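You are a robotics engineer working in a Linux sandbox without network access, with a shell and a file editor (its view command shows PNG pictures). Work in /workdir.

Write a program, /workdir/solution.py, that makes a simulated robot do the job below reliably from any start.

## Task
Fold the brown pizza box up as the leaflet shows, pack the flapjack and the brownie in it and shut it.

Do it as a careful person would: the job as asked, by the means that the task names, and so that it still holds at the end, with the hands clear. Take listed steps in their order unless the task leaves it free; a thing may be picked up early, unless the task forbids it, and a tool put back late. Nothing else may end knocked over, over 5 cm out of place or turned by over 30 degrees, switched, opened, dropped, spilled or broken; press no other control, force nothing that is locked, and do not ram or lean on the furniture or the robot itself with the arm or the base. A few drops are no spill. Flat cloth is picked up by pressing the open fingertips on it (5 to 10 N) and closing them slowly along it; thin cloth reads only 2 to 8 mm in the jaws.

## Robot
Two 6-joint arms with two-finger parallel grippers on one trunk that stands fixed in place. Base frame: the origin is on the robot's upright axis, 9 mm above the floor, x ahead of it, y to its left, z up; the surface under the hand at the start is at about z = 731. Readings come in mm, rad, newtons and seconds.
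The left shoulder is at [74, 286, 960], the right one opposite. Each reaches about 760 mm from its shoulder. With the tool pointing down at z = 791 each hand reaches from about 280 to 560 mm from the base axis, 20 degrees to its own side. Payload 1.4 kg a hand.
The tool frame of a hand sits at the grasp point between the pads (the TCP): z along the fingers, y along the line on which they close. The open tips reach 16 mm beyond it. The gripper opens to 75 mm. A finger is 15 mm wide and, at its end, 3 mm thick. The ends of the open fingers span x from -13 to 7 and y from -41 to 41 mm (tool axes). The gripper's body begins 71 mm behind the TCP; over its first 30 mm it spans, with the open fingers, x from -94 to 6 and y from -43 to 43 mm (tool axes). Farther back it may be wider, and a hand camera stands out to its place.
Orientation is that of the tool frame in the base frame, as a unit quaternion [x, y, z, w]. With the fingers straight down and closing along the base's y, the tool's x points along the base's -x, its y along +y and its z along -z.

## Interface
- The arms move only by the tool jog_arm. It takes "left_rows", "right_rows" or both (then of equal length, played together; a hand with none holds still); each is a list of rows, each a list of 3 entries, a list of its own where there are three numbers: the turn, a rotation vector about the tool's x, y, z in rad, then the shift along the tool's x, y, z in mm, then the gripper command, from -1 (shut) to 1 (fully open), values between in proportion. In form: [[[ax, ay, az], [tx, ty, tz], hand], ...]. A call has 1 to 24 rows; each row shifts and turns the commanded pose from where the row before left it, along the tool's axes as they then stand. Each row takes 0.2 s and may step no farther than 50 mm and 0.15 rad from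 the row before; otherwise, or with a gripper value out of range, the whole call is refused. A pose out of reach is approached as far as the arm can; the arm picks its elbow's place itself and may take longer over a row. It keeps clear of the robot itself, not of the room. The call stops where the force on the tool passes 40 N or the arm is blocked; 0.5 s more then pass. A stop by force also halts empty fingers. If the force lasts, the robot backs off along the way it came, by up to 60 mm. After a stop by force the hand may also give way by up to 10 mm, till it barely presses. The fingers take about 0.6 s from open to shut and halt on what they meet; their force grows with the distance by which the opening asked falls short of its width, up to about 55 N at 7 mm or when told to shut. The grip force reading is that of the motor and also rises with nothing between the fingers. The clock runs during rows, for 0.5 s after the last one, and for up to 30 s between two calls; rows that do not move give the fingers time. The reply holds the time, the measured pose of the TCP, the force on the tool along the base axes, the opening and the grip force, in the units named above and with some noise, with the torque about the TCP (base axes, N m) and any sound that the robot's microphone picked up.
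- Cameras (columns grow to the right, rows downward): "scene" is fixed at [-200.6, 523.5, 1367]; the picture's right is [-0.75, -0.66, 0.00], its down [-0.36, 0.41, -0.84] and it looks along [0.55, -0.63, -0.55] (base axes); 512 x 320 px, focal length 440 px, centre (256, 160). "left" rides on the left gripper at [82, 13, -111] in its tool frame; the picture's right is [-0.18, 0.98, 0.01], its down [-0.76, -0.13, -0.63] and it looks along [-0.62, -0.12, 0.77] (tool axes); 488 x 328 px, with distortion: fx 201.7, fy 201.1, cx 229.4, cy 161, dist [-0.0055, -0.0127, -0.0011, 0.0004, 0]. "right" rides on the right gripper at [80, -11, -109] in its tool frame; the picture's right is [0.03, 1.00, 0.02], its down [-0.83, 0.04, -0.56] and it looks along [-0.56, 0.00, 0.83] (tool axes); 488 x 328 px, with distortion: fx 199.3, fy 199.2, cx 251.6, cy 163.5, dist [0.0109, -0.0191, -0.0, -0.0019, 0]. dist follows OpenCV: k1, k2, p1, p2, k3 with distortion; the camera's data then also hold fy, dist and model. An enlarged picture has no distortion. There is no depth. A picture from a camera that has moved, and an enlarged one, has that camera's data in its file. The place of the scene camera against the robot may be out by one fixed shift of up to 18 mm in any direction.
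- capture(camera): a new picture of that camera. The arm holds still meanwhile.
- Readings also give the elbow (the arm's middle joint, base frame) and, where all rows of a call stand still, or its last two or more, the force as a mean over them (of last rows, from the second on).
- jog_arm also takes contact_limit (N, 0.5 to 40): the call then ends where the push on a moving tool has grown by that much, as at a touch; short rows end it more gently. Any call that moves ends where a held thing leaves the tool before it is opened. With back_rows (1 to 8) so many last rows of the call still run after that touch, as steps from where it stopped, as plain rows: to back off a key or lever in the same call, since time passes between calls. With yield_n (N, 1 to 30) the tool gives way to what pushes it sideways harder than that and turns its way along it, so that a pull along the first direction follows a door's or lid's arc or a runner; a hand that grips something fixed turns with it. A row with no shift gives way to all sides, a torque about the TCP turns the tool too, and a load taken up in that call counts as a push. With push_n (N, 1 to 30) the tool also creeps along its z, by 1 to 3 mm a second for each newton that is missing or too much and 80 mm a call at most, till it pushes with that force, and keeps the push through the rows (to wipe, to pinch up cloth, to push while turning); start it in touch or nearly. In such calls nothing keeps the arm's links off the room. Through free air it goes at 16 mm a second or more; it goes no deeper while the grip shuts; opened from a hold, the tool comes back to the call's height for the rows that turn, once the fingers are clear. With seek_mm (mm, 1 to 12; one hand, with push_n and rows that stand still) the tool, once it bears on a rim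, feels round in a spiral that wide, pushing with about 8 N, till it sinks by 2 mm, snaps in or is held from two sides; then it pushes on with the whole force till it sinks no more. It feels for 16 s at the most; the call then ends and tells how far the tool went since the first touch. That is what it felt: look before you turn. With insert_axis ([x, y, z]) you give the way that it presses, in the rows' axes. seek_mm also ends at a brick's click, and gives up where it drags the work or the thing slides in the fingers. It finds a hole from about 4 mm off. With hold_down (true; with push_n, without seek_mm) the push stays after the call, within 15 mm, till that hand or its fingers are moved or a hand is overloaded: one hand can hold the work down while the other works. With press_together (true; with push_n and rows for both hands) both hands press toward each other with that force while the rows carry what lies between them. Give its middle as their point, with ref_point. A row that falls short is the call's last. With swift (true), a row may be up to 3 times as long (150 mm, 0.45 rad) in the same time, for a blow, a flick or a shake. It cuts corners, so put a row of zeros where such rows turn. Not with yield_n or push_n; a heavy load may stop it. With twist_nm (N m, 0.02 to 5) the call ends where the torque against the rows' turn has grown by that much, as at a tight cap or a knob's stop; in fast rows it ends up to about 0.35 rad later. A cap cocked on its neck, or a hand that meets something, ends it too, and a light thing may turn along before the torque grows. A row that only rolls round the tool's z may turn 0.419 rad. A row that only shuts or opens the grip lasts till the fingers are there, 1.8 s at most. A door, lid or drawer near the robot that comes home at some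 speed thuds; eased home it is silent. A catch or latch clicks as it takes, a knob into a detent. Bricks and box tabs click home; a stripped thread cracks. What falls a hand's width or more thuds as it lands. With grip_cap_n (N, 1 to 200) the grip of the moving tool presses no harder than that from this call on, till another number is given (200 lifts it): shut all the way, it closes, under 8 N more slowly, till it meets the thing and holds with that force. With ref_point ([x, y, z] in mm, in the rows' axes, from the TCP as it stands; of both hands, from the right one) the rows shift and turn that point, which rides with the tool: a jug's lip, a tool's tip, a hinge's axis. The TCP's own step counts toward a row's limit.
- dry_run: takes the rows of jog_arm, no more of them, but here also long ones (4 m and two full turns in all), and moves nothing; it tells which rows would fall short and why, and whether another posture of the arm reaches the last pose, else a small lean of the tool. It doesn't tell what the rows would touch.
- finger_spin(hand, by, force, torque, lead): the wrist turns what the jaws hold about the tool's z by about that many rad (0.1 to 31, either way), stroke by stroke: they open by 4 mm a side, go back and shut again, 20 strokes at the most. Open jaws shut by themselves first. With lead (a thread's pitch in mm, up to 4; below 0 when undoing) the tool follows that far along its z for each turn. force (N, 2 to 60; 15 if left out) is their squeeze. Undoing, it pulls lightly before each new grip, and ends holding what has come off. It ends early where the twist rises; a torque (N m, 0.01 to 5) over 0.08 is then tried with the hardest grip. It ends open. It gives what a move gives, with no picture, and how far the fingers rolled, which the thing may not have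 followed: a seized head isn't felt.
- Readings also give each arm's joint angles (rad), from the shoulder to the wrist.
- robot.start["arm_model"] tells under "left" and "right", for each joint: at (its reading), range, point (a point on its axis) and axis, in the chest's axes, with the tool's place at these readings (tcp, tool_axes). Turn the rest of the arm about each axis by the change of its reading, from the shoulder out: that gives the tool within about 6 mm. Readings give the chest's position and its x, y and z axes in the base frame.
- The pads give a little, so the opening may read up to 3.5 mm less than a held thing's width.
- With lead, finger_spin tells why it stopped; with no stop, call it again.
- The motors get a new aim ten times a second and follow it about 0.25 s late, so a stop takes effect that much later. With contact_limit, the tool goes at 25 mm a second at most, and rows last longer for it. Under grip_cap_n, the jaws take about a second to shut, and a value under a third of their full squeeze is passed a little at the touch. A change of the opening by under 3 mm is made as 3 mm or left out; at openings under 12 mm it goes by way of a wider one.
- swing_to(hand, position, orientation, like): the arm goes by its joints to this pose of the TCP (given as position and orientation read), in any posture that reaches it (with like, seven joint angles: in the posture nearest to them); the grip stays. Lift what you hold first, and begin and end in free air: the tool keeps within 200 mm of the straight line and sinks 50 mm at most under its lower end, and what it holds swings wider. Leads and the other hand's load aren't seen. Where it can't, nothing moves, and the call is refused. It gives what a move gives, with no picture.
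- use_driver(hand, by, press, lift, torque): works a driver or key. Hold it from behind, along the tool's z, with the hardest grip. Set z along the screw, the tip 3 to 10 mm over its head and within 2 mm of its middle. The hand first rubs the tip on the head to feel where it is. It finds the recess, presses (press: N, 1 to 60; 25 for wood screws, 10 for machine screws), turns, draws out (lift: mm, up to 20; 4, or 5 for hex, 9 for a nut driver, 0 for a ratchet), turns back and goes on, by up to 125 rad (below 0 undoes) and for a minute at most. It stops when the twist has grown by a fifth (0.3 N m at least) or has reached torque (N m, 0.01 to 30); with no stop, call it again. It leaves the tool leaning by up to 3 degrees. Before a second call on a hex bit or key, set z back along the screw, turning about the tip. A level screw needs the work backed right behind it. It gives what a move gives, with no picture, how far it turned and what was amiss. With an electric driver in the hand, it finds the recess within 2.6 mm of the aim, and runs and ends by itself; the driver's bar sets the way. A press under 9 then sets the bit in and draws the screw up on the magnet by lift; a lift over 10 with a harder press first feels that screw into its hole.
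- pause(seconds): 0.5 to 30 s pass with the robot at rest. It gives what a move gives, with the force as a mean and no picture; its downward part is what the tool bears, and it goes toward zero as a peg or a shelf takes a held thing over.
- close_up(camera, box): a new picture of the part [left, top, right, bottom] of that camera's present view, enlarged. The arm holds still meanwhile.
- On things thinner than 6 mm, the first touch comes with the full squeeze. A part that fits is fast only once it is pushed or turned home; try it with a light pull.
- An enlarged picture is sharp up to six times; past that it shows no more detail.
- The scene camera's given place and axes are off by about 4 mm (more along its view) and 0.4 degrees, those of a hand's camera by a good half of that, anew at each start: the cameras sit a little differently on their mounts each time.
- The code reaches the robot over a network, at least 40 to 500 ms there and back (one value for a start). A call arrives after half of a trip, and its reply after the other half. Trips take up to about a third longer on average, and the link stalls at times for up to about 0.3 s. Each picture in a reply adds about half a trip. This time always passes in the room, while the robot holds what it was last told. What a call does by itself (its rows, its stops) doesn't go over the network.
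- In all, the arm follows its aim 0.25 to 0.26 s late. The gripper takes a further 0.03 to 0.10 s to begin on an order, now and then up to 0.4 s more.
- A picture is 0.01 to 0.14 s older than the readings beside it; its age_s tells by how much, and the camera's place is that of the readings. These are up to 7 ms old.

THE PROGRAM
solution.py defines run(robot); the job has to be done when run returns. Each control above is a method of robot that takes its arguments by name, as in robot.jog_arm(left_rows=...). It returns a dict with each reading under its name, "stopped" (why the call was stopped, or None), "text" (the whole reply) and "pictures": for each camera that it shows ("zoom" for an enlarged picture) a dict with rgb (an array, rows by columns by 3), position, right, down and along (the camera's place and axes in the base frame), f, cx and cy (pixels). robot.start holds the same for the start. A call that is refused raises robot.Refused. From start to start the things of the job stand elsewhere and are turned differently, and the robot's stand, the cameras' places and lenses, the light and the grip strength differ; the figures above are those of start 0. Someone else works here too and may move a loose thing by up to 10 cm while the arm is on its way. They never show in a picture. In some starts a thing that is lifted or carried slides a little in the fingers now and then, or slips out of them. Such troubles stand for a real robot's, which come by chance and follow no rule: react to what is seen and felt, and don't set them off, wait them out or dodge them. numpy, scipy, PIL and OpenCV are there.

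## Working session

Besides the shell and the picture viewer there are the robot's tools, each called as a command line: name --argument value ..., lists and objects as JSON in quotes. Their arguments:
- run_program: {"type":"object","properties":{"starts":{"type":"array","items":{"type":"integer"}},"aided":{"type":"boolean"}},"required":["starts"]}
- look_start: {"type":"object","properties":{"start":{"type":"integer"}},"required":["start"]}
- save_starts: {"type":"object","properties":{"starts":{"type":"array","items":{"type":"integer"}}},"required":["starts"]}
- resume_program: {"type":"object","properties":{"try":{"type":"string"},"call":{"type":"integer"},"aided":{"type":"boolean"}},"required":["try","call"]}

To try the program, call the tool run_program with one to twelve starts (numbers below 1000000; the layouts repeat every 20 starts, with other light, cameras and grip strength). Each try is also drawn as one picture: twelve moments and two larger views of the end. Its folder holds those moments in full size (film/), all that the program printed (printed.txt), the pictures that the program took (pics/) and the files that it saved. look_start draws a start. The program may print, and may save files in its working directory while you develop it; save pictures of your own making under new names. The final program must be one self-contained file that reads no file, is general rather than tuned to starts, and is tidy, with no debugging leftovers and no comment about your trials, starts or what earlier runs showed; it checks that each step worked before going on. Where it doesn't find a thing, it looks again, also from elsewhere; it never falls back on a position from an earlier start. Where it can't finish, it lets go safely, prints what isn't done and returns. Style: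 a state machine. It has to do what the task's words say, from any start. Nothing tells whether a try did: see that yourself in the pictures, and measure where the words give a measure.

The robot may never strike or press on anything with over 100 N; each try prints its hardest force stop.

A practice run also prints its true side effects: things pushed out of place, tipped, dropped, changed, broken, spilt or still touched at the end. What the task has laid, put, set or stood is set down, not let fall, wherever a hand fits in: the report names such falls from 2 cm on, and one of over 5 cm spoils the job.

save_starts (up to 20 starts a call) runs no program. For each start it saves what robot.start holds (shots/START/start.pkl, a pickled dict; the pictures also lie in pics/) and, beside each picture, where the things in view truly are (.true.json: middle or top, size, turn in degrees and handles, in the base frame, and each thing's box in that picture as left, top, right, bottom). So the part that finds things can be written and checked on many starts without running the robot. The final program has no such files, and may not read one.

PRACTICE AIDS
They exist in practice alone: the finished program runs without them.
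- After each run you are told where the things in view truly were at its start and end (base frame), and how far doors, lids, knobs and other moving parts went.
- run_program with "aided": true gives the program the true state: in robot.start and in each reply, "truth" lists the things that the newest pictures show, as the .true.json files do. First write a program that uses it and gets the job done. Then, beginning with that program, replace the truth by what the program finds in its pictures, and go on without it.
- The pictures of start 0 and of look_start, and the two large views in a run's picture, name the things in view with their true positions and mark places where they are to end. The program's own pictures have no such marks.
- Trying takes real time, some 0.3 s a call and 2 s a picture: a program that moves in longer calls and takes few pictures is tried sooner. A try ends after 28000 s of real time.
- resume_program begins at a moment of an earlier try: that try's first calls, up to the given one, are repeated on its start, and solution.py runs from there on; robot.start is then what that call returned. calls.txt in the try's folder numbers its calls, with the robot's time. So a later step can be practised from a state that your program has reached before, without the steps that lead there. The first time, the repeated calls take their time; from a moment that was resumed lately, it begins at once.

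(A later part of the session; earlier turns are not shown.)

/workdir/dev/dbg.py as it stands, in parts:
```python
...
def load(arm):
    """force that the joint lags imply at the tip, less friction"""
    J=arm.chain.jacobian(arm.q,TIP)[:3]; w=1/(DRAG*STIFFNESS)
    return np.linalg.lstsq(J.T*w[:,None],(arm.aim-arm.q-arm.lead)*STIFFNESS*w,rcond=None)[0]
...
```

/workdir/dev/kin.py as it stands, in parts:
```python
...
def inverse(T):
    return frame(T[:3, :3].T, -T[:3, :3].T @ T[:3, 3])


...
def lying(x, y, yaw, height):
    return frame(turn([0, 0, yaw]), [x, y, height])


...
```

```bash
cd /workdir && cat dev/fold.py dev/pack.py old/dev5/e9.py dev/e10.py dev/e11.py
```

```text
from rig import *  #DEV

DEPTHS = {"side": SIDE_END - SIDE_U, "wing": WING_END - WING_U, "flap": FLAP_V - FLAP_END, "inne": INNER_END - INNER_V}
CREASE_MOMENT = 200.0       # N mm that it takes to bend a long crease
TILTS = (0, 10, -10, 20, -20, 30, -30, 40, -40)


def cos(degrees):
    return np.cos(np.radians(degrees))


def sin(degrees):
    return np.sin(np.radians(degrees))


def on_panel(radius, angle):
    """Place (outward from the crease, above the table) on the outer face of a panel at this angle."""
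    return np.array([radius * cos(angle) + CARD / 2 * sin(angle), radius * sin(angle) + CARD / 2 * (1 - cos(angle))])


class Stance:
    """A way for a hand to stand astride a crease that lies on the table, with an outer and an inner finger."""

    def __init__(self, rig, name, along, tilt, facing, lean=0):
        self.rig, self.name, self.along, self.tilt, self.facing, self.lean = rig, name, along, tilt, facing, lean

    def __repr__(self): return str((self.name, self.along, self.tilt, self.facing, self.lean))  #DEV

    def axes(self):
        """Outward, up and along the crease, from the table under it."""
        _, point, direction, _ = PANELS[self.name]
        out = np.array([*direction, 0.0])
        along = np.cross(out, UP)
        return self.rig.box() @ frame(np.c_[out, UP, along], np.r_[point, 0] + self.along * np.abs(along))

    def finger(self, width, which=1):
        """The lower inner corner of the outer (1) or inner (-1) fingertip, in the hand's axes."""
        return TIP + [-5 * np.sign(self.tilt * self.facing), which * self.facing * width / 2, 0]

    def way(self, place, lean, width, push=(0, 0), which=1, opening=None, step=5.0):
        """That fingertip at a place (outward, up), the hand's top leaning outward by some degrees."""
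        axes, at = self.axes(), self.finger(width, which)
        y, z = self.facing * np.array([cos(lean), -sin(lean), 0]), -np.array([sin(lean), cos(lean), 0])
        R = np.c_[np.cross(y, z), y, z] @ turn([0, np.radians(self.tilt) * self.facing, 0])
        return Way(axes @ frame(R, np.r_[place, 0] - R @ at), width if opening is None else opening,
                   axes[:3, :2] @ push, step, at)

    def swing_axes(self, angle):
        """Onward, toward the crease and along it, for a panel at this angle."""
        return self.axes()[:3, :3] @ turn([0, 0, np.radians(angle + 90)])


def stances(rig, name, alongs, leans=(0,)):
    return [Stance(rig, name, along, tilt, facing, lean)
            for tilt, lean, along, facing in product(TILTS, leans, alongs, (1, -1))]


def pressing_pose(rig, place, heading, tilt, facing, height=CARD):
    """Both open fingertips on a place of the blank, the hand's top tilted toward a heading."""
    back = np.array([cos(heading), sin(heading), 0])
    z = -cos(tilt) * UP - sin(tilt) * back
    y = facing * np.cross(UP, back)
    R = np.c_[np.cross(y, z), y, z]
    return rig.box() @ frame(R, np.r_[place, height] - R @ (TIP - [4 * facing * (tilt > 0), 0, 0]))


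def pressing_options(arm, places):
    sign = 1 if arm.side == "left" else -1
    return [(place, sign * heading, tilt, facing) for tilt, place, heading, facing
            in product((0, 15, 30, 40, 50), places, (90, 115, 65, 140, 40, 180), (1, -1))]


def choose_with_hold(rig, arm, plan, options, places, force):
    """An option for the working hand, and the waypoint at which the other one presses the blank down meanwhile."""
    def hold(option):
        return [Way(pressing_pose(rig, *option), 50, -force * UP, touch=()), Way(pressing_pose(rig, *option, 85), 50)]

    option, holding = rig.choose_both(arm, plan, options, hold, pressing_options(rig.other(arm), places))
    return option, hold(holding)[0]


def press_down(rig, arm, way, first=False):
    rig.hover(arm, way, first=first)
    rig.go(arm, Way(frame(origin=12 * UP) @ way.pose, step=15), Way(way.pose, step=4),
           Way(way.pose, push=-4 * UP, step=2), Way(way.pose, push=way.push[:3], step=8))


def pry_up(rig, arm, name, alongs):
    """Lifts a flat panel's edge off the table: the inner finger holds the blank down, the outer one pinches
    the edge, and the hand rolls about the inner one. Gives whether the edge was caught."""
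    depth, load = DEPTHS[name[:4]], (-5, -25)
    foot = (depth + 6 - FULL_OPEN, CARD)

    def rolled(stance, angle, span, push=load):
        reach = on_panel(depth, angle) - (depth - span, CARD)
        lean = -np.degrees(np.arctan2(reach[1], reach[0]))
        return stance.way(foot, lean, np.linalg.norm(reach), push, -1, opening=50, step=4.5)

    stance = rig.choose(arm, lambda s: [s.way(foot, 3, FULL_OPEN, (0, load[1]), -1), rolled(s, 45, 69),
                                        s.way((foot[0], 85), 3, FULL_OPEN, which=-1)], stances(rig, name, alongs))
    above = stance.way((foot[0], 10), 4, FULL_OPEN, which=-1, step=12)
    rig.hover(arm, above)
    rig.go(arm, above)
    rig.trim(arm)
    rig.go(arm, stance.way(foot, 3, FULL_OPEN, which=-1, step=3), stance.way(foot, 3, FULL_OPEN, (0, load[1]), -1, step=8))
    rig.go(arm, stance.way(foot, 2.5, 69, load, -1, opening=50, step=100), rest=5, grip_cap_n=14)
    span = arm.width
    debug("pry", name, span)  #DEV
    caught = span > 60
    ways = [rolled(stance, angle, span) for angle in (15, 30, 45, 45)] if caught else []
    lean = -25 if caught else 2
    rig.go(arm, *ways, stance.way(foot, lean, span - 5, (0, -4), -1, opening=50, step=12),
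           stance.way((foot[0], 8), lean, FULL_OPEN, which=-1))
    rig.lift_off(arm)
    return caught


def bend_over(rig, arm, name, alongs, to_angle, holds, dwell=0):
    """Pushes a panel whose edge is off the table round its crease, while the other hand holds the blank."""
    depth, begin, width = DEPTHS[name[:4]], rig.angles[name], 45
    bite = min(depth * sin(begin), 14)

    def at(stance, angle, push=0.0):
        place = on_panel(depth, angle) - (0, bite) if angle < 80 else on_panel(depth - 13, angle)
        return stance.way(place, stance.lean, width, push * np.array([-sin(angle), cos(angle)]))

    def behind(stance, height):
        return stance.way((depth * cos(begin) + 7, height), stance.lean, width, step=12)

    def plan(stance):
        return [behind(stance, 85), at(stance, begin, 6), at(stance, 90, 8), at(stance, to_angle, 14)]

    holder = rig.other(arm)
    stance, hold = choose_with_hold(rig, arm, plan, stances(rig, name, alongs, (12, 5)), holds, 18)
    rig.hover(arm, behind(stance, 5))
    press_down(rig, holder, hold)
    low = depth * sin(begin) - bite
    rig.go(arm, behind(stance, low + 6))
    rig.trim(arm, 1.5)
    rig.go(arm, stance.way((depth * cos(begin) + 2, low), stance.lean, width, (0, -2)))
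    angles = np.linspace(begin + 8, to_angle, int((to_angle - begin) / 16) + 1)
    reached = rig.follow(arm, [at(stance, angle) for angle in angles], map(stance.swing_axes, angles),
                         (3, 0, -2), (20, 4, 2), (CREASE_MOMENT / depth, 3, 0))
    debug("bent", name, watch(rig))  #DEV
    for _ in range(dwell*bool(rig.robot)): rig.robot.pause(seconds=30)  #DEV
    rig.go(arm, *[at(stance, angle) for angle in angles[angles > 60][::-2]])
    rig.lift_off(arm)
    rig.lift_off(holder)
    return reached == len(angles)


def drag_blank(rig, arm, to, places):
    """Slides the blank toward a place (x, y, yaw) with the open fingertips pressed on it."""
    shift = frame(turn([0, 0, to[2]]), [*to[:2], rig.table]) @ inverse(rig.box())

    def plan(option):
        pose, above = pressing_pose(rig, *option), pressing_pose(rig, *option, 85)
        return [Way(pose, FULL_OPEN, -10 * UP, touch=()), Way(shift @ pose, FULL_OPEN, -10 * UP),
                Way(above, FULL_OPEN), Way(shift @ above, FULL_OPEN)]

    option = rig.choose(arm, plan, pressing_options(arm, places))
    first, last = plan(option)[:2]
    press_down(rig, arm, first, True)
    before = arm.pose()
    push = 4 * unit(last.pose[:3, 3] - first.pose[:3, 3]) - 10 * UP
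    rig.go(arm, Way(first.pose, push=push), Way(last.pose, push=push, step=6), last)
    moved = arm.pose() @ inverse(before) @ rig.box()
    rig.box_moved(6, 0.04, [*moved[:2, 3], np.arctan2(moved[1, 0], moved[0, 0])])
    rig.lift_off(arm)


def ear_way(rig, name, angle, heading, tilt, lift=0.0):
    """Shut fingertips against the outer face of an ear that stands on its side wall."""
    _, (u, v), (_, end), _ = PANELS[name]
    T = panel_frames({**rig.angles, name: angle})[name]
    tip = apply(T, [np.sign(u) * (SIDE_U + 27), v + end * 36, -5])
    back = np.array([0, end, 0])
    z = -cos(tilt) * UP - sin(tilt) * back
    y = unit(np.cross(z, [cos(heading), sin(heading), 0]))
    R = np.c_[np.cross(y, z), y, z]
    return Way(rig.box() @ frame(R, tip + lift * UP - R @ (TIP + [3, 0, 0])), 1, step=7)


def tuck_ear(rig, arm, name, to_angle, holds):
    """Swings an ear into the box while the other hand holds it."""
    angles = [*np.linspace(rig.angles[name] - 20, to_angle, 9), to_angle - 25, to_angle - 50]

    def plan(option):
        return [ear_way(rig, name, angles[0], *option, 55)] + [ear_way(rig, name, a, *option) for a in angles[:9:4]]

    outward = 0 if name.endswith("+") else 180
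    options = [(outward + off, tilt) for tilt in (0, 15, 25) for off in (0, 30, -30, 60, -60, 90, -90, 135, -135, 180)]
    option, hold = choose_with_hold(rig, arm, plan, options, holds, 12)
    ways = [ear_way(rig, name, angle, *option) for angle in angles]
    rig.hover(arm, ways[0])
    press_down(rig, rig.other(arm), hold)
    rig.go(arm, *ways[:9], grip_cap_n=200)
    rig.trim(arm, 3)
    debug("ear", name, watch(rig))  #DEV
    rig.go(arm, *ways[9:])
    rig.lift_off(arm)
    rig.lift_off(rig.other(arm))


def polar(radius, angle):
    return radius * np.array([cos(angle), sin(angle)])


class FrontStance(Stance):
    """A way for a hand to work on the front wall from outside, with the back of its inner finger."""

    def leading(self, place, push=(0, 0), step=5, width=1):
        return self.way(place + np.array([2.5, 0]), self.lean, width, push, -1, step=step)

    def on_edge(self, shape, bite):
        """Where the fingertip lies when it reaches a bite past the inner wall's edge."""
        T = inverse(self.axes()) @ self.rig.box() @ panel_frames(dict(zip(FRONT, shape)))["inner"]
        return apply(T, (0, INNER_END, 0))[:2] - polar(bite, max(90 - self.lean, sum(shape)))

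    def rolling(self, shape):
        """The inner finger on the inner wall, the outer one behind the front wall."""
        place = self.on_edge(shape, 10)
        return self.leading(place, width=max((5 - place[0]) / cos(self.lean), 1))

    def pinching(self):
        return [self.way((4, 19), 15, 35, (0, -3), step=3), self.way((2.5, 18), 5, 27, (-2, -2), step=3),
                self.way((2, 17), 0, 18, (-3, -1), step=3)]


FRONT = ("front", "top", "inner")


def take_front_stance(rig, arm, height, along=0):
    """Brings a hand before the front wall, and has the other one hold the box."""
    def plan(stance):
        return ([stance.leading((110, up)) for up in (85, height)] + stance.pinching()[-1:]
                + [stance.rolling(shape) for shape in ((60, 20, 20), (95, 40, 40))])

    options = [FrontStance(rig, "front", along, tilt, facing, 24) for tilt, facing in product(TILTS, (1, -1))]
    angles, rig.angles = rig.angles, {**rig.angles, **dict.fromkeys(FRONT, 90)}
    stance, hold = choose_with_hold(rig, arm, plan, options, [(0, -45), (-25, -45), (0, -125)], 16)
    rig.angles = angles
    rig.hover(arm, stance.leading((110, height)))
    press_down(rig, rig.other(arm), hold)
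    return stance


def raise_front(rig, arm):
    """Lifts the inner wall's edge, takes a deeper bite of it, and pushes the front wall upright and the creases
    on top of it as far as they go."""
    stance = take_front_stance(rig, arm, 3)
    leading = stance.leading
    rig.go(arm, leading((109, 8), step=12), grip_cap_n=200)
    rig.trim(arm, 1.5)
    rig.go(arm, leading((102, 1), (0, -2)), leading((100, 1), (-3, 0)))
    lifting = (10, 20, 30, 40, 50)
    rig.follow(arm, [leading(polar(98 - angle / 12, angle)) for angle in lifting],
               map(stance.swing_axes, lifting), (1, 0, -2), (8, 3, 2), (2, 2, 0))
    rig.go(arm, leading(polar(100, 30)), leading((115, 30)))
    sense(rig, {'front': 16, 'top': 5, 'inner': 10})  #DEV
    touch = stance.on_edge([rig.angles[name] for name in FRONT], 11)
    rig.go(arm, leading(touch + (8, 0)))
    rig.trim(arm, 1.5)
    rig.go(arm, leading(touch, (-1.5, 0)))
    shapes = [(25, 8, 18), (42, 8, 18), (60, 8, 18), (78, 8, 18), (94, 10, 20), (99, 24, 26), (100, 38, 34)]
    rig.follow(arm, [leading(stance.on_edge(shape, 11)) for shape in shapes],
               [stance.swing_axes(sum(shape)) for shape in shapes], (1, -3, -2), (9, 1.5, 2), (2, 1, 0))
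    rig.go(arm, leading((0, 88)), leading((50, 80)), leading((70, 85)))
    rig.lift_off(rig.other(arm))


def roll_inner(rig, arm):
    """Rolls the inner wall down over the ears, and pinches both walls together so that the tabs go home."""
    stance = take_front_stance(rig, arm, 60, -45)
    touch = stance.on_edge([rig.angles[name] for name in FRONT], 10)
    rig.go(arm, stance.leading(touch + (10, 0), step=12), grip_cap_n=200)
    rig.trim(arm, 1.5)
    shapes = [(70, 26, 26), (78, 34, 32), (82, 41, 39), (83, 49, 47), (84, 56, 56), (84, 64, 64)]
    reached = rig.follow(arm, [stance.rolling(shape) for shape in shapes],
                         [stance.swing_axes(sum(shape)) for shape in shapes], (1, -2, -2), (18, 2.5, 2), (2, 0.5, 0))
    snap(rig, (0, 70, 30), 150)  #DEV
    for way in stance.pinching():
        rig.go(arm, way)
        tell(rig, 'pinch', arm)  #DEV
    rig.go(arm, stance.way((1.5, 17), 0, 10, (-2, -1), opening=0), rest=6, grip_cap_n=14)
    tell(rig, 'pinched', arm)  #DEV
    rig.angles.update(dict.fromkeys(FRONT + ("side+", "side-", "front ear+", "front ear-"), 90))
    other = rig.other(arm)
    rig.lift_off(other)

    def plan(option):
        return [Way(pressing_pose(rig, *option, 52), 20, -25 * UP), Way(pressing_pose(rig, *option, 85), 20)]

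    ridge = plan(rig.choose(other, plan, pressing_options(other, [(60, 86)])))[0]
    rig.hover(other, ridge, first=False)
    rig.go(other, Way(frame(origin=10 * UP) @ ridge.pose))
    rig.trim(other, 1.2)
    rig.go(other, Way(ridge.pose, step=4), Way(ridge.pose, push=-4 * UP, step=2))
    for force in (10, 16, 22, 28):
        rig.go(other, Way(ridge.pose, push=-force * UP, step=6))
        debug('ridge', force, watch(rig))  #DEV
    snap(rig, (0, 70, 30), 150)  #DEV
    rig.go(arm, stance.way((8, 20), 0, 24), rest=3)
    rig.lift_off(other)
    rig.lift_off(arm)
from look import *  #DEV

SLOTS = (33.0, -33.0)       # where the bars' middles go, across the box
SOFT_GRIP = 4.0


def find_bars(rig, board):
    """Frames of the top faces of both bars."""
    arm, bars = rig.left, []

    def resting(x, y, yaw):
        on_board = cv2.pointPolygonTest(board, (x, y), False) > 0
        return lying(x, y, yaw, TABLE + BAR[2] + (BOARD if on_board else CARD))

    box, middle = rig.box()[:2, 3], board.mean(0)
    spots = [middle, box + (0, 20), (box + middle) / 2] + [middle + polar(120, way) for way in (0, 180, 90, -90)]
    for picture in overviews(rig, arm, spots, 300):
        camera = arm.pose() @ arm.lens
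        x, y, _ = apply(arm.pose(), arm.lens[:3, 3] + 300 * SIGHT)
        record(rig, picture, camera, x, y, board, kind='bars')  #DEV
        places = search(picture, camera, BAR_RIM + (TABLE + 27) * UP, x + np.arange(-140, 141, 4.0),
                        y + np.arange(-160, 161, 4.0), np.radians(np.arange(0, 180, 4.0)), 16)
        for top, score in sorted((fit_bar(picture, camera, resting(*place)) for place in places), key=lambda fit: -fit[1]):
            apart = all(np.abs(apply(inverse(bar), top[:3, 3])[:2] / BAR[:2]).max() > 0.8 for bar in bars)
            if score > 0.62 and apart:
                debug('bar', top[:3, 3], round(score, 2), bar_error(rig, top))  #DEV
                bars.append(top)
        if len(bars) >= 2:
            return bars[:2]
    raise Trouble("%s not to be seen" % ("one bar is" if bars else "the bars are"))


def lies_in(rig, bar, slot):
    u, v, _ = np.abs(apply(inverse(rig.box()) @ bar, BAR_CORNERS) - (slot, -2, 0)).max(0)
    return u < BAR[1] / 2 + 8 and v < BAR[0] / 2 + 9


def bar_way(bar, end, tilt, lift=0.0, opening=None, step=14):
    """The fingertips on both sides of a bar's middle, a little above its foot."""
    R = turn([0, 0, end * np.pi]) @ turn([0, np.radians(tilt), 0]) @ DOWNWARD
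    return Way(bar @ frame(R, (lift + 6 - BAR[2]) * UP - R @ (TIP - [3, 0, 0])), opening, step=step, touch=())


def pack_bar(rig, bar, slot):
    """Takes a bar gently by its sides and sets it down in the box."""
    arm = rig.left

    def goal(turned):
        return rig.box() @ lying(slot, -2, (turned + 0.5) * np.pi, CARD + BAR[2])

    def over(top, end, tilt, opening=None):
        return bar_way(top, end, tilt, TABLE + 86 - top[2, 3], opening)

    def plan(option):
        tilt, end, turned = option
        tops = (bar, blend(bar, goal(turned), 0.5), goal(turned))
        return [over(top, end, tilt, 62) for top in tops] + [bar_way(top, end, tilt, 0, 62) for top in tops[::2]]

    def set_down(top):
        rig.go(arm, over(top, end, tilt), bar_way(top, end, tilt, 12))
        rig.trim(arm, 1.5)
        rig.go(arm, bar_way(top, end, tilt, -1.5, step=3))
        arm.holding = False
        rig.go(arm, bar_way(top, end, tilt, -1.5, 62, 50), rest=4)
        rig.lift_off(arm)

    tilt, end, turned = rig.choose(arm, plan, list(product((0, 12, -12, 24, -24), (0, 1), (0, 1))))
    rig.hover(arm, bar_way(bar, end, tilt, 0, FULL_OPEN), 110)
    picture = take_picture(rig, arm)
    record(rig, picture, arm.pose() @ arm.lens, bar, kind='bar')  #DEV
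    bar, score = fit_bar(picture, arm.pose() @ arm.lens, bar)
    debug('near bar', round(score, 2), bar_error(rig, bar))  #DEV
    if score < 0.5:
        raise Trouble("the bar is no longer there")
    rig.go(arm, bar_way(bar, end, tilt, 22, 68))
    rig.trim(arm, 1.5)
    rig.go(arm, bar_way(bar, end, tilt, 0, step=4))
    rig.trim(arm, 1.5)
    rig.go(arm, bar_way(bar, end, tilt, 0, 0, 50), rest=5, grip_cap_n=SOFT_GRIP)
    tell(rig, 'grip', arm)  #DEV
    if abs(arm.width - BAR[1]) > 7:
        raise Trouble("the fingers have missed the bar")
    arm.holding = True
    try:
        rig.go(arm, bar_way(bar, end, tilt, 8, step=4), over(bar, end, tilt))
        set_down(goal(turned))
    except Trouble:
        rig.wait(2)
        if abs(arm.width - BAR[1]) < 7:
            rig.lift_off(arm, 72)
            set_down(bar)
        raise
    finally:
        arm.holding = False
def sense(rig,guess={},G=None,tag=''):
    rig.angles.update(guess)
    if not _DBG['robot']: return
    sync(rig); rig.angles.update({n:x['now'] for n,x in truth_of(rig.robot.log[-1][2]).items() if 'now' in x}); tell(rig,tag)
def see(*n): _DBG['watch']=n
def pry(rig,n,alongs):
    for k in range(4):
        pry_up(rig,rig.right,n,alongs); sense(rig,{n:17})
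        if rig.angles[n]>(5 if n=='inner' else 13): return
    raise Trouble('pry')
def s_far(rig):
    L,R=rig.arms; see('side+','front ear+')
    pry(rig,'side+',(0,-30,30))
    bend_over(rig,R,'side+',(-30,-55),147,[(-45,60)],1); sense(rig,{'side+':80}); rig.travel(L,PARKED)
def s_near(rig):
    L,R=rig.arms; see('side-','front ear-')
    drag_blank(rig,R,(400,rig.places[-1][1],0),[(0,-50)]); sense(rig)
    pry(rig,'side-',(0,-30,30))
    bend_over(rig,R,'side-',(-30,-55),147,[(25,60),(0,75)],4); sense(rig,{'side-':80}); rig.travel(L,PARKED)
def s_ears(rig):
    L,R=rig.arms
    drag_blank(rig,R,(355,-150,0),[(0,-30)]); sense(rig)
    for arm,e,v in ((R,'back',55),(L,'front',-55)):
      for k in '+-':
        n=e+' ear'+k; see(n,'side'+k)
        tuck_ear(rig,arm,n,145,[(0,v)]); sense(rig,{n:80})
def s_front(rig):
    L,R=rig.arms; rig.travel(L,PARKED); see('front','top','inner','side+','side-','front ear+','front ear-')
    pry(rig,'inner',(0,))
    raise_front(rig,L); sense(rig,{'front':60,'top':20,'inner':20})
def s_roll(rig):
    L,R=rig.arms; see('front','top','inner','side+','side-','front ear+','front ear-')
    roll_inner(rig,L); sense(rig)
    if rig.angles['top']<70: raise Trouble('no lock')
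def s_wingfar(rig):
    L,R=rig.arms; see('wing+','lid','back'); rig.travel(L,PARKED)
    drag_blank(rig,R,(368,-90,0),[(0,-70)]); sense(rig)
    pry(rig,'wing+',(0,-20))
    bend_over(rig,R,'wing+',(25,0),163,[(-45,-195),(-45,-175)]); sense(rig,{'wing+':90})
def s_wingnear(rig):
    L,R=rig.arms; see('wing-','lid','back'); rig.travel(L,PARKED)
    pry(rig,'wing-',(0,-20))
    bend_over(rig,R,'wing-',(25,0,-20),163,[(35,-180),(15,-170)]); sense(rig,{'wing-':90})
def s_flap(rig):
    L,R=rig.arms; see('flap','lid','back'); rig.travel(L,PARKED)
    pry(rig,'flap',(0,))
    bend_over(rig,R,'flap',(0,25),170,[(-35,-200),(-35,-185)],1); sense(rig,{'flap':90})
STEPS=[s_far,s_near,s_ears,s_front,s_roll,s_wingfar,s_wingnear,s_flap][:4]
def main(robot):
    rig=restore()
    if rig is None:
        rig=aided_setup(robot); rig.play({rig.left:rig.left.sweep(PARK)}); save(rig,'cal')
    snap(rig,(0,-80,0),330); sense(rig)
    for i in range(getattr(rig,'done',0),len(STEPS)):
        try: STEPS[i](rig)
        except Trouble as e: debug('!',str(e)[-300:]); snap(rig,(0,-80,0),330); break
        snap(rig,(0,-80,0),330); rig.done=i+1; save(rig,STEPS[i].__name__)
HEEL=np.array([-94.,0,-71])
def s_lock(rig):
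    L,R=rig.arms; see('front','top','inner','side+','front ear+'); arm=L
    rig.travel(L,PARKED)
    drag_blank(rig,R,(355,-90,0),[(0,-30)]); sense(rig)
    st=take_front_stance(rig,L,60,-55)
    touch = st.on_edge([rig.angles[name] for name in FRONT], 10)
    rig.go(arm, st.leading(touch + (10, 0), step=12), grip_cap_n=200); rig.trim(arm,1.5)
    shapes=[(70,26,26),(78,33,35),(81,39,46),(82,44,58),(83,46,74),(85,48,89),(88,52,104)]
    def rolling(shape):
        place=st.on_edge(shape,10); return st.leading(place,width=max(1,(12-place[0])/cos(st.lean)))
    n=rig.follow(arm, [rolling(s) for s in shapes],[st.swing_axes(sum(s)) for s in shapes], (1, 0, -2), (18, 2.5, 2), (3, 0.5, 0))
    if n<7: raise Trouble('jam')
    rig.go(arm,st.way((6, 17), 8, 22, (0, -1), step=3)); tell(rig,'pre',arm)
    if _DBG['robot'] and ang(rig,'top')+ang(rig,'inner')<135: raise Trouble('jam')
    rig.go(arm, st.way((1.5, 15), 0, 10, (-1, 0), opening=9), rest=4); tell(rig,'grip',arm)
    rig.lift_off(R)
    for st.tilt in (15,20,23,26,28):
        rig.go(arm,st.way((1.5,12),0,10,opening=9)); tell(rig,'tilt %d'%st.tilt,arm); debug(apply(inverse(rig.box())@arm.pose(),HEEL))
    w=st.way((1.5,12),0,10,opening=9)
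    snap(rig,(0,70,50),150)
    for F in (5,10,15,20,25,30):
        rig.go(arm,Way(w.pose,9,-F*UP,5,HEEL)); tell(rig,'F %d'%F,arm); debug(apply(inverse(rig.box())@arm.pose(),HEEL))
    snap(rig,(0,70,50),150)
    rig.go(arm,w); st.tilt=5
    rig.go(arm, st.way((1.5,15),0,10,opening=9), st.way((8, 20), 0, 24), rest=3)
    rig.lift_off(L); sense(rig)
    if rig.angles['top']<70: raise Trouble('no lock')
STEPS=[0]*5+[s_lock,s_wingfar,s_wingnear,s_flap]
def lid_point(st,back,lid,v,z=0.0,panel='lid'):
    T=inverse(st.axes())@st.rig.box()@panel_frames({**st.rig.angles,'back':back,'lid':lid})[panel]
    return apply(T,(0,v,z))[:2]
def s_lift(rig):
    L,R=rig.arms; see('back','lid','flap','wing+','wing-'); arm=R
    def at(s,a,w=1.5,z=20):
        way=s.way((w/2-0.5,z),-1,w); T=rig.box()@panel_frames({'lid':a})['lid']
        return Way(T@inverse(rig.box())@way.pose,w,step=10,touch=None if a else ('wing+',))
    keep=rig.angles; rig.angles={**keep,'back':90,'lid':25}
    plan=lambda o:[Way(pressing_pose(rig,*o),50,-18*UP,touch=())]
    hold=plan(rig.choose(L,plan,pressing_options(L,[(0,12)])))[0]; rig.angles=keep
    press_down(rig,L,hold)
    st=rig.choose(R,lambda s:[at(s,0,20,85),at(s,0,20),at(s,46)],stances(rig,'wing+',(-15,10)))
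    rig.hover(R,at(st,0,20),first=False)
    rig.go(R,at(st,0,20,45),grip_cap_n=200); rig.trim(R,1.5); rig.go(R,at(st,0,20),at(st,0),rest=3); tell(rig,'grip',R)
    rig.go(R,*[at(st,a) for a in (12,24,35,46)]); tell(rig,'up',R)
    rig.go(R,at(st,32),at(st,18),at(st,18,20),at(st,18,20,60)); sense(rig,{'back':0,'lid':14})
def s_back(rig):
    L,R=rig.arms; see('back','lid','flap','back ear+','back ear-'); arm=R
    l0=rig.angles['lid']; keep=rig.angles; rig.angles={**keep,'back':90,'lid':20}
    st=rig.choose(R,lambda s:[s.leading((240,70)),s.leading((230,12)),s.leading((50,5)),s.leading(on_panel(40,92),(-8,0))],[FrontStance(rig,'back',0,t,f,l) for l in (54,50) for t in TILTS for f in (1,-1)])
    rig.angles=keep; rig.travel(R,R.joints_for(st.leading((240,70)).pose),1)
    under=lambda d,a:(48,0)+polar(d,a)
    rig.go(R,st.leading((235,14),step=15),st.leading((195,14),step=12),*[st.leading(under(d,a),step=15) for d,a in ((145,25),(135,45),(110,62),(25,62))]); rig.trim(R,1.5); tell(rig,'under',R)
    rig.go(R,st.way((56,0),st.lean,1,(0,-3),step=5),st.way((51,0),st.lean,1,(-6,-2),step=4)); tell(rig,'wedge',R); snap(rig,(0,-140,30),150)
    angles=[10,22,36,50,64,78,92]
    rig.follow(R,[st.leading(polar(50,a)+(0,3) if a<30 else on_panel(44,a)) for a in angles],map(st.swing_axes,angles),(2,1,-2),(10,6,2),(4,6,0))
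    tell(rig,'top',R); snap(rig,(0,-100,80),300)
    rig.go(R,st.leading(polar(44,60),step=8),st.leading((70,35),step=12))
    rig.lift_off(L); sense(rig,{'back':48,'lid':12})
def s_shut(rig):
    L,R=rig.arms; see('back','lid','flap','wing+','wing-'); arm=R
    def stop(o): return [o.leading((14,32)),o.leading((14,85))]
    rig.angles.update(back=90,lid=60)
    o=rig.choose(L,stop,[FrontStance(rig,'front',0,t,f,38) for t in TILTS for f in (1,-1)])
    rig.angles.update(back=36,lid=23)
    rig.hover(L,stop(o)[0],first=False); rig.go(L,stop(o)[0]); rig.trim(L,2); tell(rig,'hold',L)
    rig.angles.update(back=90,lid=90)
    st=rig.choose(R,lambda s:[s.way((70,33),58,75),s.way((2,36),58,75),s.way((2,36),10,75,(-6,-10))],stances(rig,'back',(0,)))
    rig.go(L,o.leading((1,32),(-1,0)))
    rig.go(R,st.way((110,30),58,30,step=10),st.way((110,30),58,75,step=10),st.way((45,30),58,75,step=8))
    for a in (55,70,82,92):
        rig.go(R,st.way(on_panel(37,a),58,75,polar(a/18,a+90))); tell(rig,'b %d'%a,R)
    snap(rig,(0,0,50),220)
    for lean in (48,38,30,24,20):
        rig.go(R,st.way((1,37),lean,75,(-6,0))); debug(lean,watch(rig))
    rig.go(R,st.way((1,37),20,75,(-1,0))); tell(rig,'eased',R)
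    rig.go(L,o.leading((18,36))); tell(rig,'off',L)
    o.lean=12; rig.go(L,o.leading((22,56))); rig.trim(L,1.5); tell(rig,'up',L)
    snap(rig,(0,40,50),200)
    xs=(8,0,-6,-11)
    rig.follow(L,[o.leading((x,56)) for x in xs],[o.swing_axes(90)]*4,(0,-1,-2),(8,1,2),(1,0,0),2.5); tell(rig,'pushed',L)
    snap(rig,(0,40,50),200)
    for lean,F in ((16,2),(13,5)):
        w=st.way((1,37),lean,75,(-3,-F)); rig.go(R,Way(w.pose,75,w.push[:3],5,st.finger(75,-1))); tell(rig,'F %d'%F,R)
    rig.go(L,o.leading((-8,56)),o.leading((15,58))); tell(rig,'away',L)
    for F in (5,8):
        w=st.way((1,37),8,75,(-1,-F)); rig.go(R,Way(w.pose,75,w.push[:3],5,st.finger(75,-1))); tell(rig,'F %d'%F,R)
    snap(rig,(0,0,50),220)
    rig.go(R,st.way((1,37),8,75),st.way((12,45),8,75)); rig.lift_off(R); tell(rig,'free',R); rig.lift_off(L)
    for _ in range(2*bool(_DBG['robot'])): r=rig.robot.pause(seconds=30); debug(watch(rig))
    sense(rig)
def s_flap(rig):
    L,R=rig.arms; see('flap','lid','back'); rig.travel(L,PARKED)
    pry(rig,'flap',(0,))
    bend_over(rig,R,'flap',(0,25),115,[(-35,-200),(-35,-185)]); sense(rig,{'flap':60})
STEPS=[0]*8+[s_flap,s_lift,s_back,s_shut]
```

```bash
cd /workdir && cat dev/dbg.py dev/truth.py dev/viz.py build.py mock.py d.sh show.py
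```

```text
from truth import *  #DEV
from viz import *  #DEV
from rig import *  #DEV
import pickle, os
np.set_printoptions(precision=1, suppress=True, linewidth=200)
_DBG={'n':0,'txt':[],'robot':None}
def debug(*a,overlay=None):
    R=_DBG['robot']; tag='[%d]'%(_DBG.get('base',0)+len(R.log)-1 if R else 0)
    if overlay is not None:
        _DBG['n']+=1; tag+=' ov%03d'%_DBG['n']
        cv2.imwrite('ov%03d.jpg'%_DBG['n'],globals()['overlay'](*overlay))
    _DBG['txt'].append(' '.join(map(str,(tag,)+a)))
    if R is None: print(_DBG['txt'][-1])
class Log:
    def __init__(s,robot): s.r=robot; s.start=robot.start; s.Refused=robot.Refused; s.log=[('start',{},robot.start)]
    def __getattr__(s,n):
        if n.startswith('__'): raise AttributeError(n)
        def f(**k):
            r=getattr(s.r,n)(**k); s.log.append((n,k,{**r,'pictures':{c:dict(p) for c,p in r.get('pictures',{}).items()}})); return r
        return f
import zlib, base64, io
CK=None
def _strip(o):
    if isinstance(o,dict): return {k:(np.zeros_like(v) if k=='rgb' else _strip(v)) for k,v in o.items()}
    return o
class _P(pickle.Pickler):
    def persistent_id(s,o):
        if isinstance(o,Log): return 'robot'
        if isinstance(o,type) and globals().get(o.__name__) is o and o.__module__==Log.__module__: return o.__name__
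class _U(pickle.Unpickler):
    def persistent_load(s,p): return _DBG['robot'] if p=='robot' else globals()[p]
def save(state,name):
    R=_DBG['robot']
    if R is None: return
    f=io.BytesIO(); n=_DBG.get('base',0)+len(R.log)-1; _P(f).dump((state,_strip(R.start),n,_DBG.get('B0')))
    open(name+'.ck','wb').write(base64.b64encode(zlib.compress(f.getvalue()))); debug('checkpoint',name,'call',n)
def restore():
    R=_DBG['robot']
    if CK is None: return None
    state,start,_DBG['base'],_DBG['B0']=_U(io.BytesIO(zlib.decompress(base64.b64decode(CK)))).load()
    if R: R.start=start
    return state
def run(robot):
    robot=_DBG['robot']=Log(robot)
    try: main(robot)
    finally:
        pickle.dump(robot.log,open('log.pkl','wb')); open('debug.txt','w').write('\n'.join(_DBG['txt'])+'\n')
def snap(rig,P,w=60,tag=''):
    s=rig.robot.start['pictures']['scene']; P=apply(rig.box(),P); c=apply(inverse(camera_frame(s)),P)
    x,y=to_pixels(s,c); w=w*s['f']/c[2]
    r=rig.robot.close_up(camera='scene',box=[max(0,int(x-w)),max(0,int(y-w*.625)),min(512,int(x+w)),min(320,int(y+w*.625))])
    _DBG['n']+=1; im=r['pictures']['zoom']['rgb'][...,::-1]; im=(255*(im/255.)**.8).astype('uint8'); cv2.putText(im,'%d %s'%(_DBG['n'],tag),(5,20),0,.6,(255,0,0),2); cv2.imwrite('sn%03d.jpg'%_DBG['n'],im)
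    debug('sn%03d '%_DBG['n']+tag)
def tell(rig,tag='',arm=None):
    t=truth_of(rig.robot.log[-1][2]); o=[]
    if 'floor' in t:
        B,ang=true_box(t); B0=_DBG.setdefault('B0',B); d=inverse(B0)@B
        o=['box',d[:3,3],round(np.degrees(np.arctan2(d[1,0],d[0,0])),1),'tilt',t['floor'].get('tilt'),{k:round(v) for k,v in ang.items() if abs(v)>=1}]
    if arm is not None:
        I=inverse(rig.box()); o+=['tip',apply(I@arm.pose(),TIP),'err',apply(I@arm.pose(),TIP)-apply(I@arm.goal(),TIP),'F',I[:3,:3]@arm.force,'lag',((arm.aim-arm.q)*1000).round(0),'w',arm.width]
    debug(tag,*o)
def hand(point,z,x,at=TIP):
    z=unit(z); y=unit(np.cross(z,x)); R=np.c_[np.cross(y,z),y,z]
    return frame(R,np.array(point,float)-R@np.array(at,float))
def aided_setup(robot):
    rig=Rig(robot); B,_=true_box(truth_of(robot.start)); _DBG['B0']=B; rig.table=B[2,3]
    rig.box_moved(3,.01,to=[B[0,3],B[1,3],np.arctan2(B[1,0],B[0,0])])
    L,R=rig.arms; park=np.array([-.1,.1,1.6,1.3,1.57,0])
    def view(arm,p,z,x):
        rig.play({arm:arm.sweep(arm.joints_for(rig.box()@hand(p,z,x)))},rest=2)
    rig.play({L:L.sweep(park)})
    for arm,V in ((R,[((0,-40,150),(0,0,-1),(-1,-.8,0)),((0,0,170),(0,0,-1),(-1,-.3,0)),((20,30,80),(-.1,-.2,-1),(-.2,-1,0)),((20,-150,90),(0,.2,-1),(-.3,1,0)),((90,-40,70),(.2,0,-1),(-1,0,0)),((-20,0,70),(.2,-.2,-1),(0,-1,0))]),
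                  (L,[((0,100,120),(.1,-.3,-1),(-.8,1,0)),((0,60,150),(.1,-.4,-1),(-.4,1,0)),((20,80,80),(0,-.4,-1),(-1,.2,0)),((-50,60,80),(.2,-.2,-1),(1,1,0)),((0,40,50),(.15,-.4,-1),(-.3,1,0))])):
        pics=[]
        for i,v in enumerate(V):
            view(arm,*v)
            if i<2: pics.append(rig.zoom(arm,APEXES,22))
            if i==1: rig.find_fingertips(arm,pics)
            if i: rig.look(arm)
        if arm is R: rig.play({R:R.sweep(park)})
    return rig
def tb(rig): return true_box(truth_of(rig.robot.log[-1][2]))[0] if 'floor' in truth_of(rig.robot.log[-1][2]) else rig.box()
def sync(rig,G=None):
    B=tb(rig) if _DBG['robot'] else (rig.box() if G is None else G); rig.box_moved(1,.005,to=[B[0,3],B[1,3],np.arctan2(B[1,0],B[0,0])]); return rig.box()
def ang(rig,n): return truth_of(rig.robot.log[-1][2]).get(n,{}).get('now',np.nan)
def lowest(Rm,opening,s=None):
    C=np.array([[x,k*(opening/2+t),16] for x in(-5,5) for t in (0.3,2.3) for k in ((-1,1) if s is None else (s,))])
    return C,(C@Rm.T)
UP=np.array([0,0,1.])
def edge(name,r,theta,lean,opening,along=0,tilt=0,cam=1,dz=0,angles={}):
    """hand pose (box axes): outer finger's inner tip edge at radius r, angle theta of panel name"""
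    parent,p,d,_=PANELS[name]; out=np.array([*d,0.]); side=np.cross(UP,out); t,l=np.radians([theta,lean])
    P=np.array([*p,1.5])+along*side+r*(np.cos(t)*out+np.sin(t)*UP)+dz*UP
    z=-(np.cos(l)*UP+np.sin(l)*out); y=cam*(np.cos(l)*out-np.sin(l)*UP)
    Rm=np.c_[np.cross(y,z),y,z]@turn([0,np.radians(tilt)*cam,0])
    at=np.array([0,cam*opening/2,16.])
    if tilt: at[0]=5*np.sign(tilt*cam)*-1
    return panel_frames(angles)[parent]@frame(Rm,P-Rm@at)
def force(name,theta,Fr,Fp,B):
    out=np.array([*PANELS[name][2],0.]); t=np.radians(theta)
    return B[:3,:3]@(-Fr*(np.cos(t)*out+np.sin(t)*UP)+Fp*(np.cos(t)*UP-np.sin(t)*out))
def fly(rig,arm,T,op=None): rig.play({arm:arm.sweep(arm.joints_for(T),op)})
def load(arm):
    """force that the joint lags imply at the tip, less friction"""
    J=arm.chain.jacobian(arm.q,TIP)[:3]; w=1/(DRAG*STIFFNESS)
    return np.linalg.lstsq(J.T*w[:,None],(arm.aim-arm.q-arm.lead)*STIFFNESS*w,rcond=None)[0]
PARK=np.array([-.1,.1,1.6,1.3,1.57,0])
def ease(arm,T,op=50):
    q=arm.joints_for(T); return min(.2,arm.chain.margin(q),.1+trunk_gap(arm_spheres(arm,q,op))/200)
def hold(rig,arm,u,v,F=18,op=60,tilt0=0,ways=()):
    B=rig.box()
    def H(z,az,tilt,cam):
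        d=np.array([np.cos(az),np.sin(az),0]); t=np.radians(tilt)
        return B@hand((u,v,z),-np.cos(t)*UP-np.sin(t)*d,-cam*d,at=(-4*cam*(tilt>0),0,16))
    o=rig.choose(arm,lambda *o:[Way(H(3,*o),op,(0,0,-F)),Way(H(60,*o),op)],[(np.radians(a*(1 if arm.side=='left' else -1)),t,c) for t in range(tilt0,61,10) for a in (90,110,70,130,50,150) for c in (1,-1)],ways)
    fly(rig,arm,H(60,*o),op); rig.go(arm,Way(H(4,*o),step=8),Way(H(3,*o),push=(0,0,-F))); tell(rig,'hold',arm)
def away(rig,arm):
    rig.go(arm,Way(arm.goal()),Way(frame(origin=(0,0,70))@arm.goal())); rig.play({arm:arm.sweep(PARK)})
TILTS=[(c,t) for t in sorted(range(-50,51,10),key=abs) for c in (1,-1)]

def roll(name,a,lam,w,along=0,tilt=0,cam=1,dz=0):
    """hand pose (box axes): inner finger's inner tip edge on the parent, a inside the crease, hand leaning inward by lam"""
    T=edge(name,-a,0,-lam,w,along,tilt,cam,1.5+dz)
    return T@frame(origin=(0,cam*w,0))

def watch(rig):
    if not _DBG['robot']: return ''
    r=rig.robot.log[-1][2]
    return ' '.join('%.0f'%ang(rig,n) for n in _DBG.get('watch',()))+' g%.1f'%r['right_gripper_force']
from box import *  #DEV
from scipy.optimize import least_squares
TN={'brown pizza box':'floor','front wall':'front','wall top':'top','inner wall':'inner','back wall':'back','lid':'lid','lid flap':'flap'}
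for a,b in (('left','+'),('right','-')):
    TN.update({a+' side':'side'+b,a+' front ear':'front ear'+b,a+' back ear':'back ear'+b,a+' lid wing':'wing'+b})
def truth_of(r):
    t=r.get('truth')
    if t is None: return {}
    t=t['things'] if isinstance(t,dict) else t
    return {TN.get(x['name'].replace('brown pizza box ',''),x['name']):x for x in t}
def true_box(t):
    b=t['floor']; ang={n:x['now'] for n,x in t.items() if 'now' in x}
    F=panel_frames(ang)
    piv={'wing+':(WING_U,-226.3),'wing-':(-WING_U,-226.3)}
    ok=[n for n in ang if PANELS[n][0]=='floor' or (PANELS[n][0] in ang and (PANELS[PANELS[n][0]][0] in ang or PANELS[PANELS[n][0]][0]=='floor'))]
    A=np.array([[0,0,1.5]]+[apply(F[n],[*piv.get(n,PANELS[n][1]),1.5]) for n in ok]);B=np.array([b['centre']]+[t[n]['pivot'] for n in ok])
    y0=np.radians(b['yaw']-180)
    f=lambda x:np.r_[(apply(frame(turn([0,0,x[3]]),x[:3]),A)-B).ravel(),(x[3]-y0)*50]
    x=least_squares(f,[*b['centre'],y0]).x
    return frame(turn([0,0,x[3]]),x[:3]),ang
from see import *
def overlay(pic,pts,match=None,k=2,col=None):
    im=cv2.resize(pic['rgb'][...,::-1],None,fx=k,fy=k,interpolation=cv2.INTER_CUBIC)
    e=(to_pixels(pic,pts)+.5)*k-.5
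    for i,(a,b) in enumerate(e):
        if pts[i,:,2].min()<30 or abs(e[i]).max()>4000: continue
        m=1 if match is None else min(1,match[i]*2)
        a,b=a+(b-a)*.3,a+(b-a)*.7
        cv2.line(im,tuple((a*16).astype(int)),tuple((b*16).astype(int)),col or ((255,60,0) if m>.5 else (0,0,255)),1,cv2.LINE_AA,4)
    return im
def sheet(ims,n,name='my/t.png',w=None):
    h0,w0=ims[0].shape[:2]; w=w or w0; ims=[cv2.resize(i,(w,h0*w//w0),interpolation=cv2.INTER_AREA) for i in ims]
    ims=ims+[ims[0]*0]*(-len(ims)%n)
    cv2.imwrite(name,np.vstack([np.hstack(ims[i:i+n]) for i in range(0,len(ims),n)]))
import sys,re
args=[a for a in sys.argv[1:] if not a.endswith('.ck')]
parts=['kin','box','clear','see','arm','rig','truth','viz','dbg']+args
out=[]
for p in parts:
    out+=[l for l in open(f'dev/{p}.py') if not re.match(r'from (%s) import'%'|'.join(parts),l)]+['\n\n']
for a in sys.argv[1:]:
    if a.endswith('.ck'): out+=['CK=%r\n'%open(a).read()]
open('solution.py','w').write(''.join(out))
import py_compile; py_compile.compile('solution.py',doraise=True)
import sys,pickle,json,runpy,traceback,numpy as np
G=runpy.run_path('solution.py'); g=G['main'].__globals__
class Mock:
    class Refused(Exception): pass
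    def __init__(s,i):
        s.start=pickle.load(open(f'shots/{i}/start.pkl','rb')); t={}
        for c in ('scene','right','left'): t.update({x['name']:x for x in json.load(open(f'shots/{i}/pics/000_{c}.true.json'))['things']})
        s.start['truth']=list(t.values()); s.log=[('start',{},s.start)]
    def pause(s,**k): pass
N=[0]
def send(self,rows,rest=1,**o):
    N[0]+=max(map(len,rows.values()))+rest
    for a,r in rows.items(): a.aim=r[-1][0]
    S=[g['arm_spheres'](a,a.wanted,a.opening) for a in self.arms]; d=(g['sphere_gap'](*S),min(map(g['trunk_gap'],S)))
    d+=(min(a.chain.margin(a.aim) for a in self.arms),)
    if d[0]<12 or d[1]<24 or d[2]<.12: print('close: hands %.0f trunk %.0f margin %.2f'%d,[f.line[:40] for f in traceback.extract_stack() if f.name=='main'])
    for a in self.arms: a.q=a.wanted.copy(); a.width=a.opening
R=g['Rig']; R.send=send; R.look=lambda *a,**k:1; R.zoom=lambda *a,**k:0; R.find_fingertips=lambda *a:True; R.reset=R.trim=lambda *a,**k:0
g['load']=g['snap']=g['tell']=lambda *a,**k:0
D=g['debug']; g['debug']=lambda *a,**k:D(*a) if isinstance(a[0],list) or str(a[0]).startswith('!') else 0
g['ang']=lambda *a:40
for i in sys.argv[1:]:
    N[0]=0
    try: g['main'](Mock(int(i))); print(i,'ok',N[0]*.2,'s')
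    except g['Trouble'] as e: print(i,e,[f.line[:150] for f in traceback.extract_tb(e.__traceback__)[1:3]])
#!/bin/bash
# debug lines of the last run
d=${2:-$(ls -d runs/*|tail -1)}
grep -v " look \|lens${1:+\|$1}" $d/debug.txt | tr -s ' ' | sed "s/'//g; s/front ear/fe/g; s/back ear/be/g" | cut -c1-240
import sys,glob,cv2,os,numpy as np
# usage: show.py [run-dir-glob|-] pattern|numbers cols width
sys.path.insert(0,'dev')
from viz import sheet
d=sorted(glob.glob('runs/*' if sys.argv[1]=='-' else 'runs/*'+sys.argv[1]))[-1]
a=sys.argv[2]
fs=sorted(glob.glob(d+'/'+a+'*.jpg')) if a in('sn','ov') else [glob.glob(d+'/??%03d.jpg'%int(n))[0] for n in a.split(',')]
sheet([cv2.imread(f) for f in fs],int(sys.argv[3]),w=int(sys.argv[4]))
```

```bash
cd /workdir && cat /tmp/lay.py; cat > /tmp/gap.py <<'E'
import sys; sys.path.insert(0,'/tmp'); sys.path.insert(0,'dev')
import json, numpy as np
from kin import *
def things(i):
    t={}
    for c in ('scene','right','left'): t.update({x['name']:x for x in json.load(open(f'shots/{i}/pics/000_{c}.true.json'))['things']})
    return t
import os
for i in sorted(map(int,os.listdir('shots'))):
    t=things(i); b=[t[n] for n in ('flapjack','brownie') if n in t]
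    if len(b)<2: print(i,'?'); continue
    if i==0: print(b[0], list(t))
    F=[lying(*x['centre'][:2],np.radians(x['yaw']),0) for x in b]
    d=inverse(F[0])@F[1]; a=(np.degrees(np.arctan2(d[1,0],d[0,0]))+90)%180-90
    print(i,d[:2,3].round(),round(a),end=' | ')
E
python3 /tmp/gap.py
```

```text
import sys; sys.path.insert(0,'dev')
from viz import *
from truth import *
import pickle,json
def things(i):
    t={}
    for c in ('scene','right','left'): t.update({x['name']:x for x in json.load(open(f'shots/{i}/pics/000_{c}.true.json'))['things']})
    return truth_of({'truth':list(t.values())})
if __name__=='__main__':
    t=things(9)
    for n,x in t.items():
        if 'now' not in x: print(n,{k:v for k,v in x.items() if k not in('name','box','picture_box')})
{'name': 'flapjack', 'centre': [310.0, 154.0, 752.0], 'size': [125.0, 52.0, 20.0], 'yaw': 110.0, 'tilt': 0, 'foot_top_z': [742.0, 762.0], 'box': [259, 50, 352, 124]} ['brown pizza box', 'flapjack', 'brown pizza box inside', 'brownie', 'tray bake board', 'brown pizza box right front ear', 'brown pizza box inner wall', 'brown pizza box wall top', 'brown pizza box front wall', 'brown pizza box right side', 'brown pizza box back wall', 'brown pizza box right back ear', 'brown pizza box left side', 'brown pizza box left front ear', 'brown pizza box left back ear', 'brown pizza box lid']
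0 [ 32. -83.] -10 | 1 [ 22. -84.] 20 | 2 [-18. -85.] -5 | 3 [ -5. -86.] 22 | 4 [  2. -93.] 25 | 5 [ -20. -100.] -1 | 6 [ 45. -89.] 14 | 7 [-60. -80.] -28 | 8 [  8. -91.] -26 | 9 [22. 94.] -1 | 10 [-16. -97.] 6 | 11 [-25. -83.] -15 | 12 [13. 88.] -17 | 13 [-1. 84.] -7 | 14 [16. 81.] -16 | 15 [-12. -92.] -19 | 16 [ 12. -93.] 9 | 17 [  0. -81.] 8 | 18 [  2. -87.] 21 | 19 [-14.  88.] -6 | 20 [ 32. -83.] -10 | 21 [ 22. -84.] 20 | 22 [-18. -85.] -5 | 23 [ -5. -86.] 22 | 24 [  2. -93.] 25 | 25 [ -20. -100.] -1 | 26 [ 45. -89.] 14 | 27 [-60. -80.] -28 | 28 [  8. -91.] -26 | 29 [22. 94.] -1 | 1030 [-16. -97.] 6 | 1031 [-25. -83.] -15 | 1032 [13. 88.] -17 | 1033 [-1. 84.] -7 | 1034 [16. 81.] -16 | 50035 [-12. -92.] -19 | 50036 [ 12. -93.] 9 | 50037 [  0. -81.] 8 | 950038 [  2. -87.] 21 | 950039 [-14.  88.] -6 | 
```

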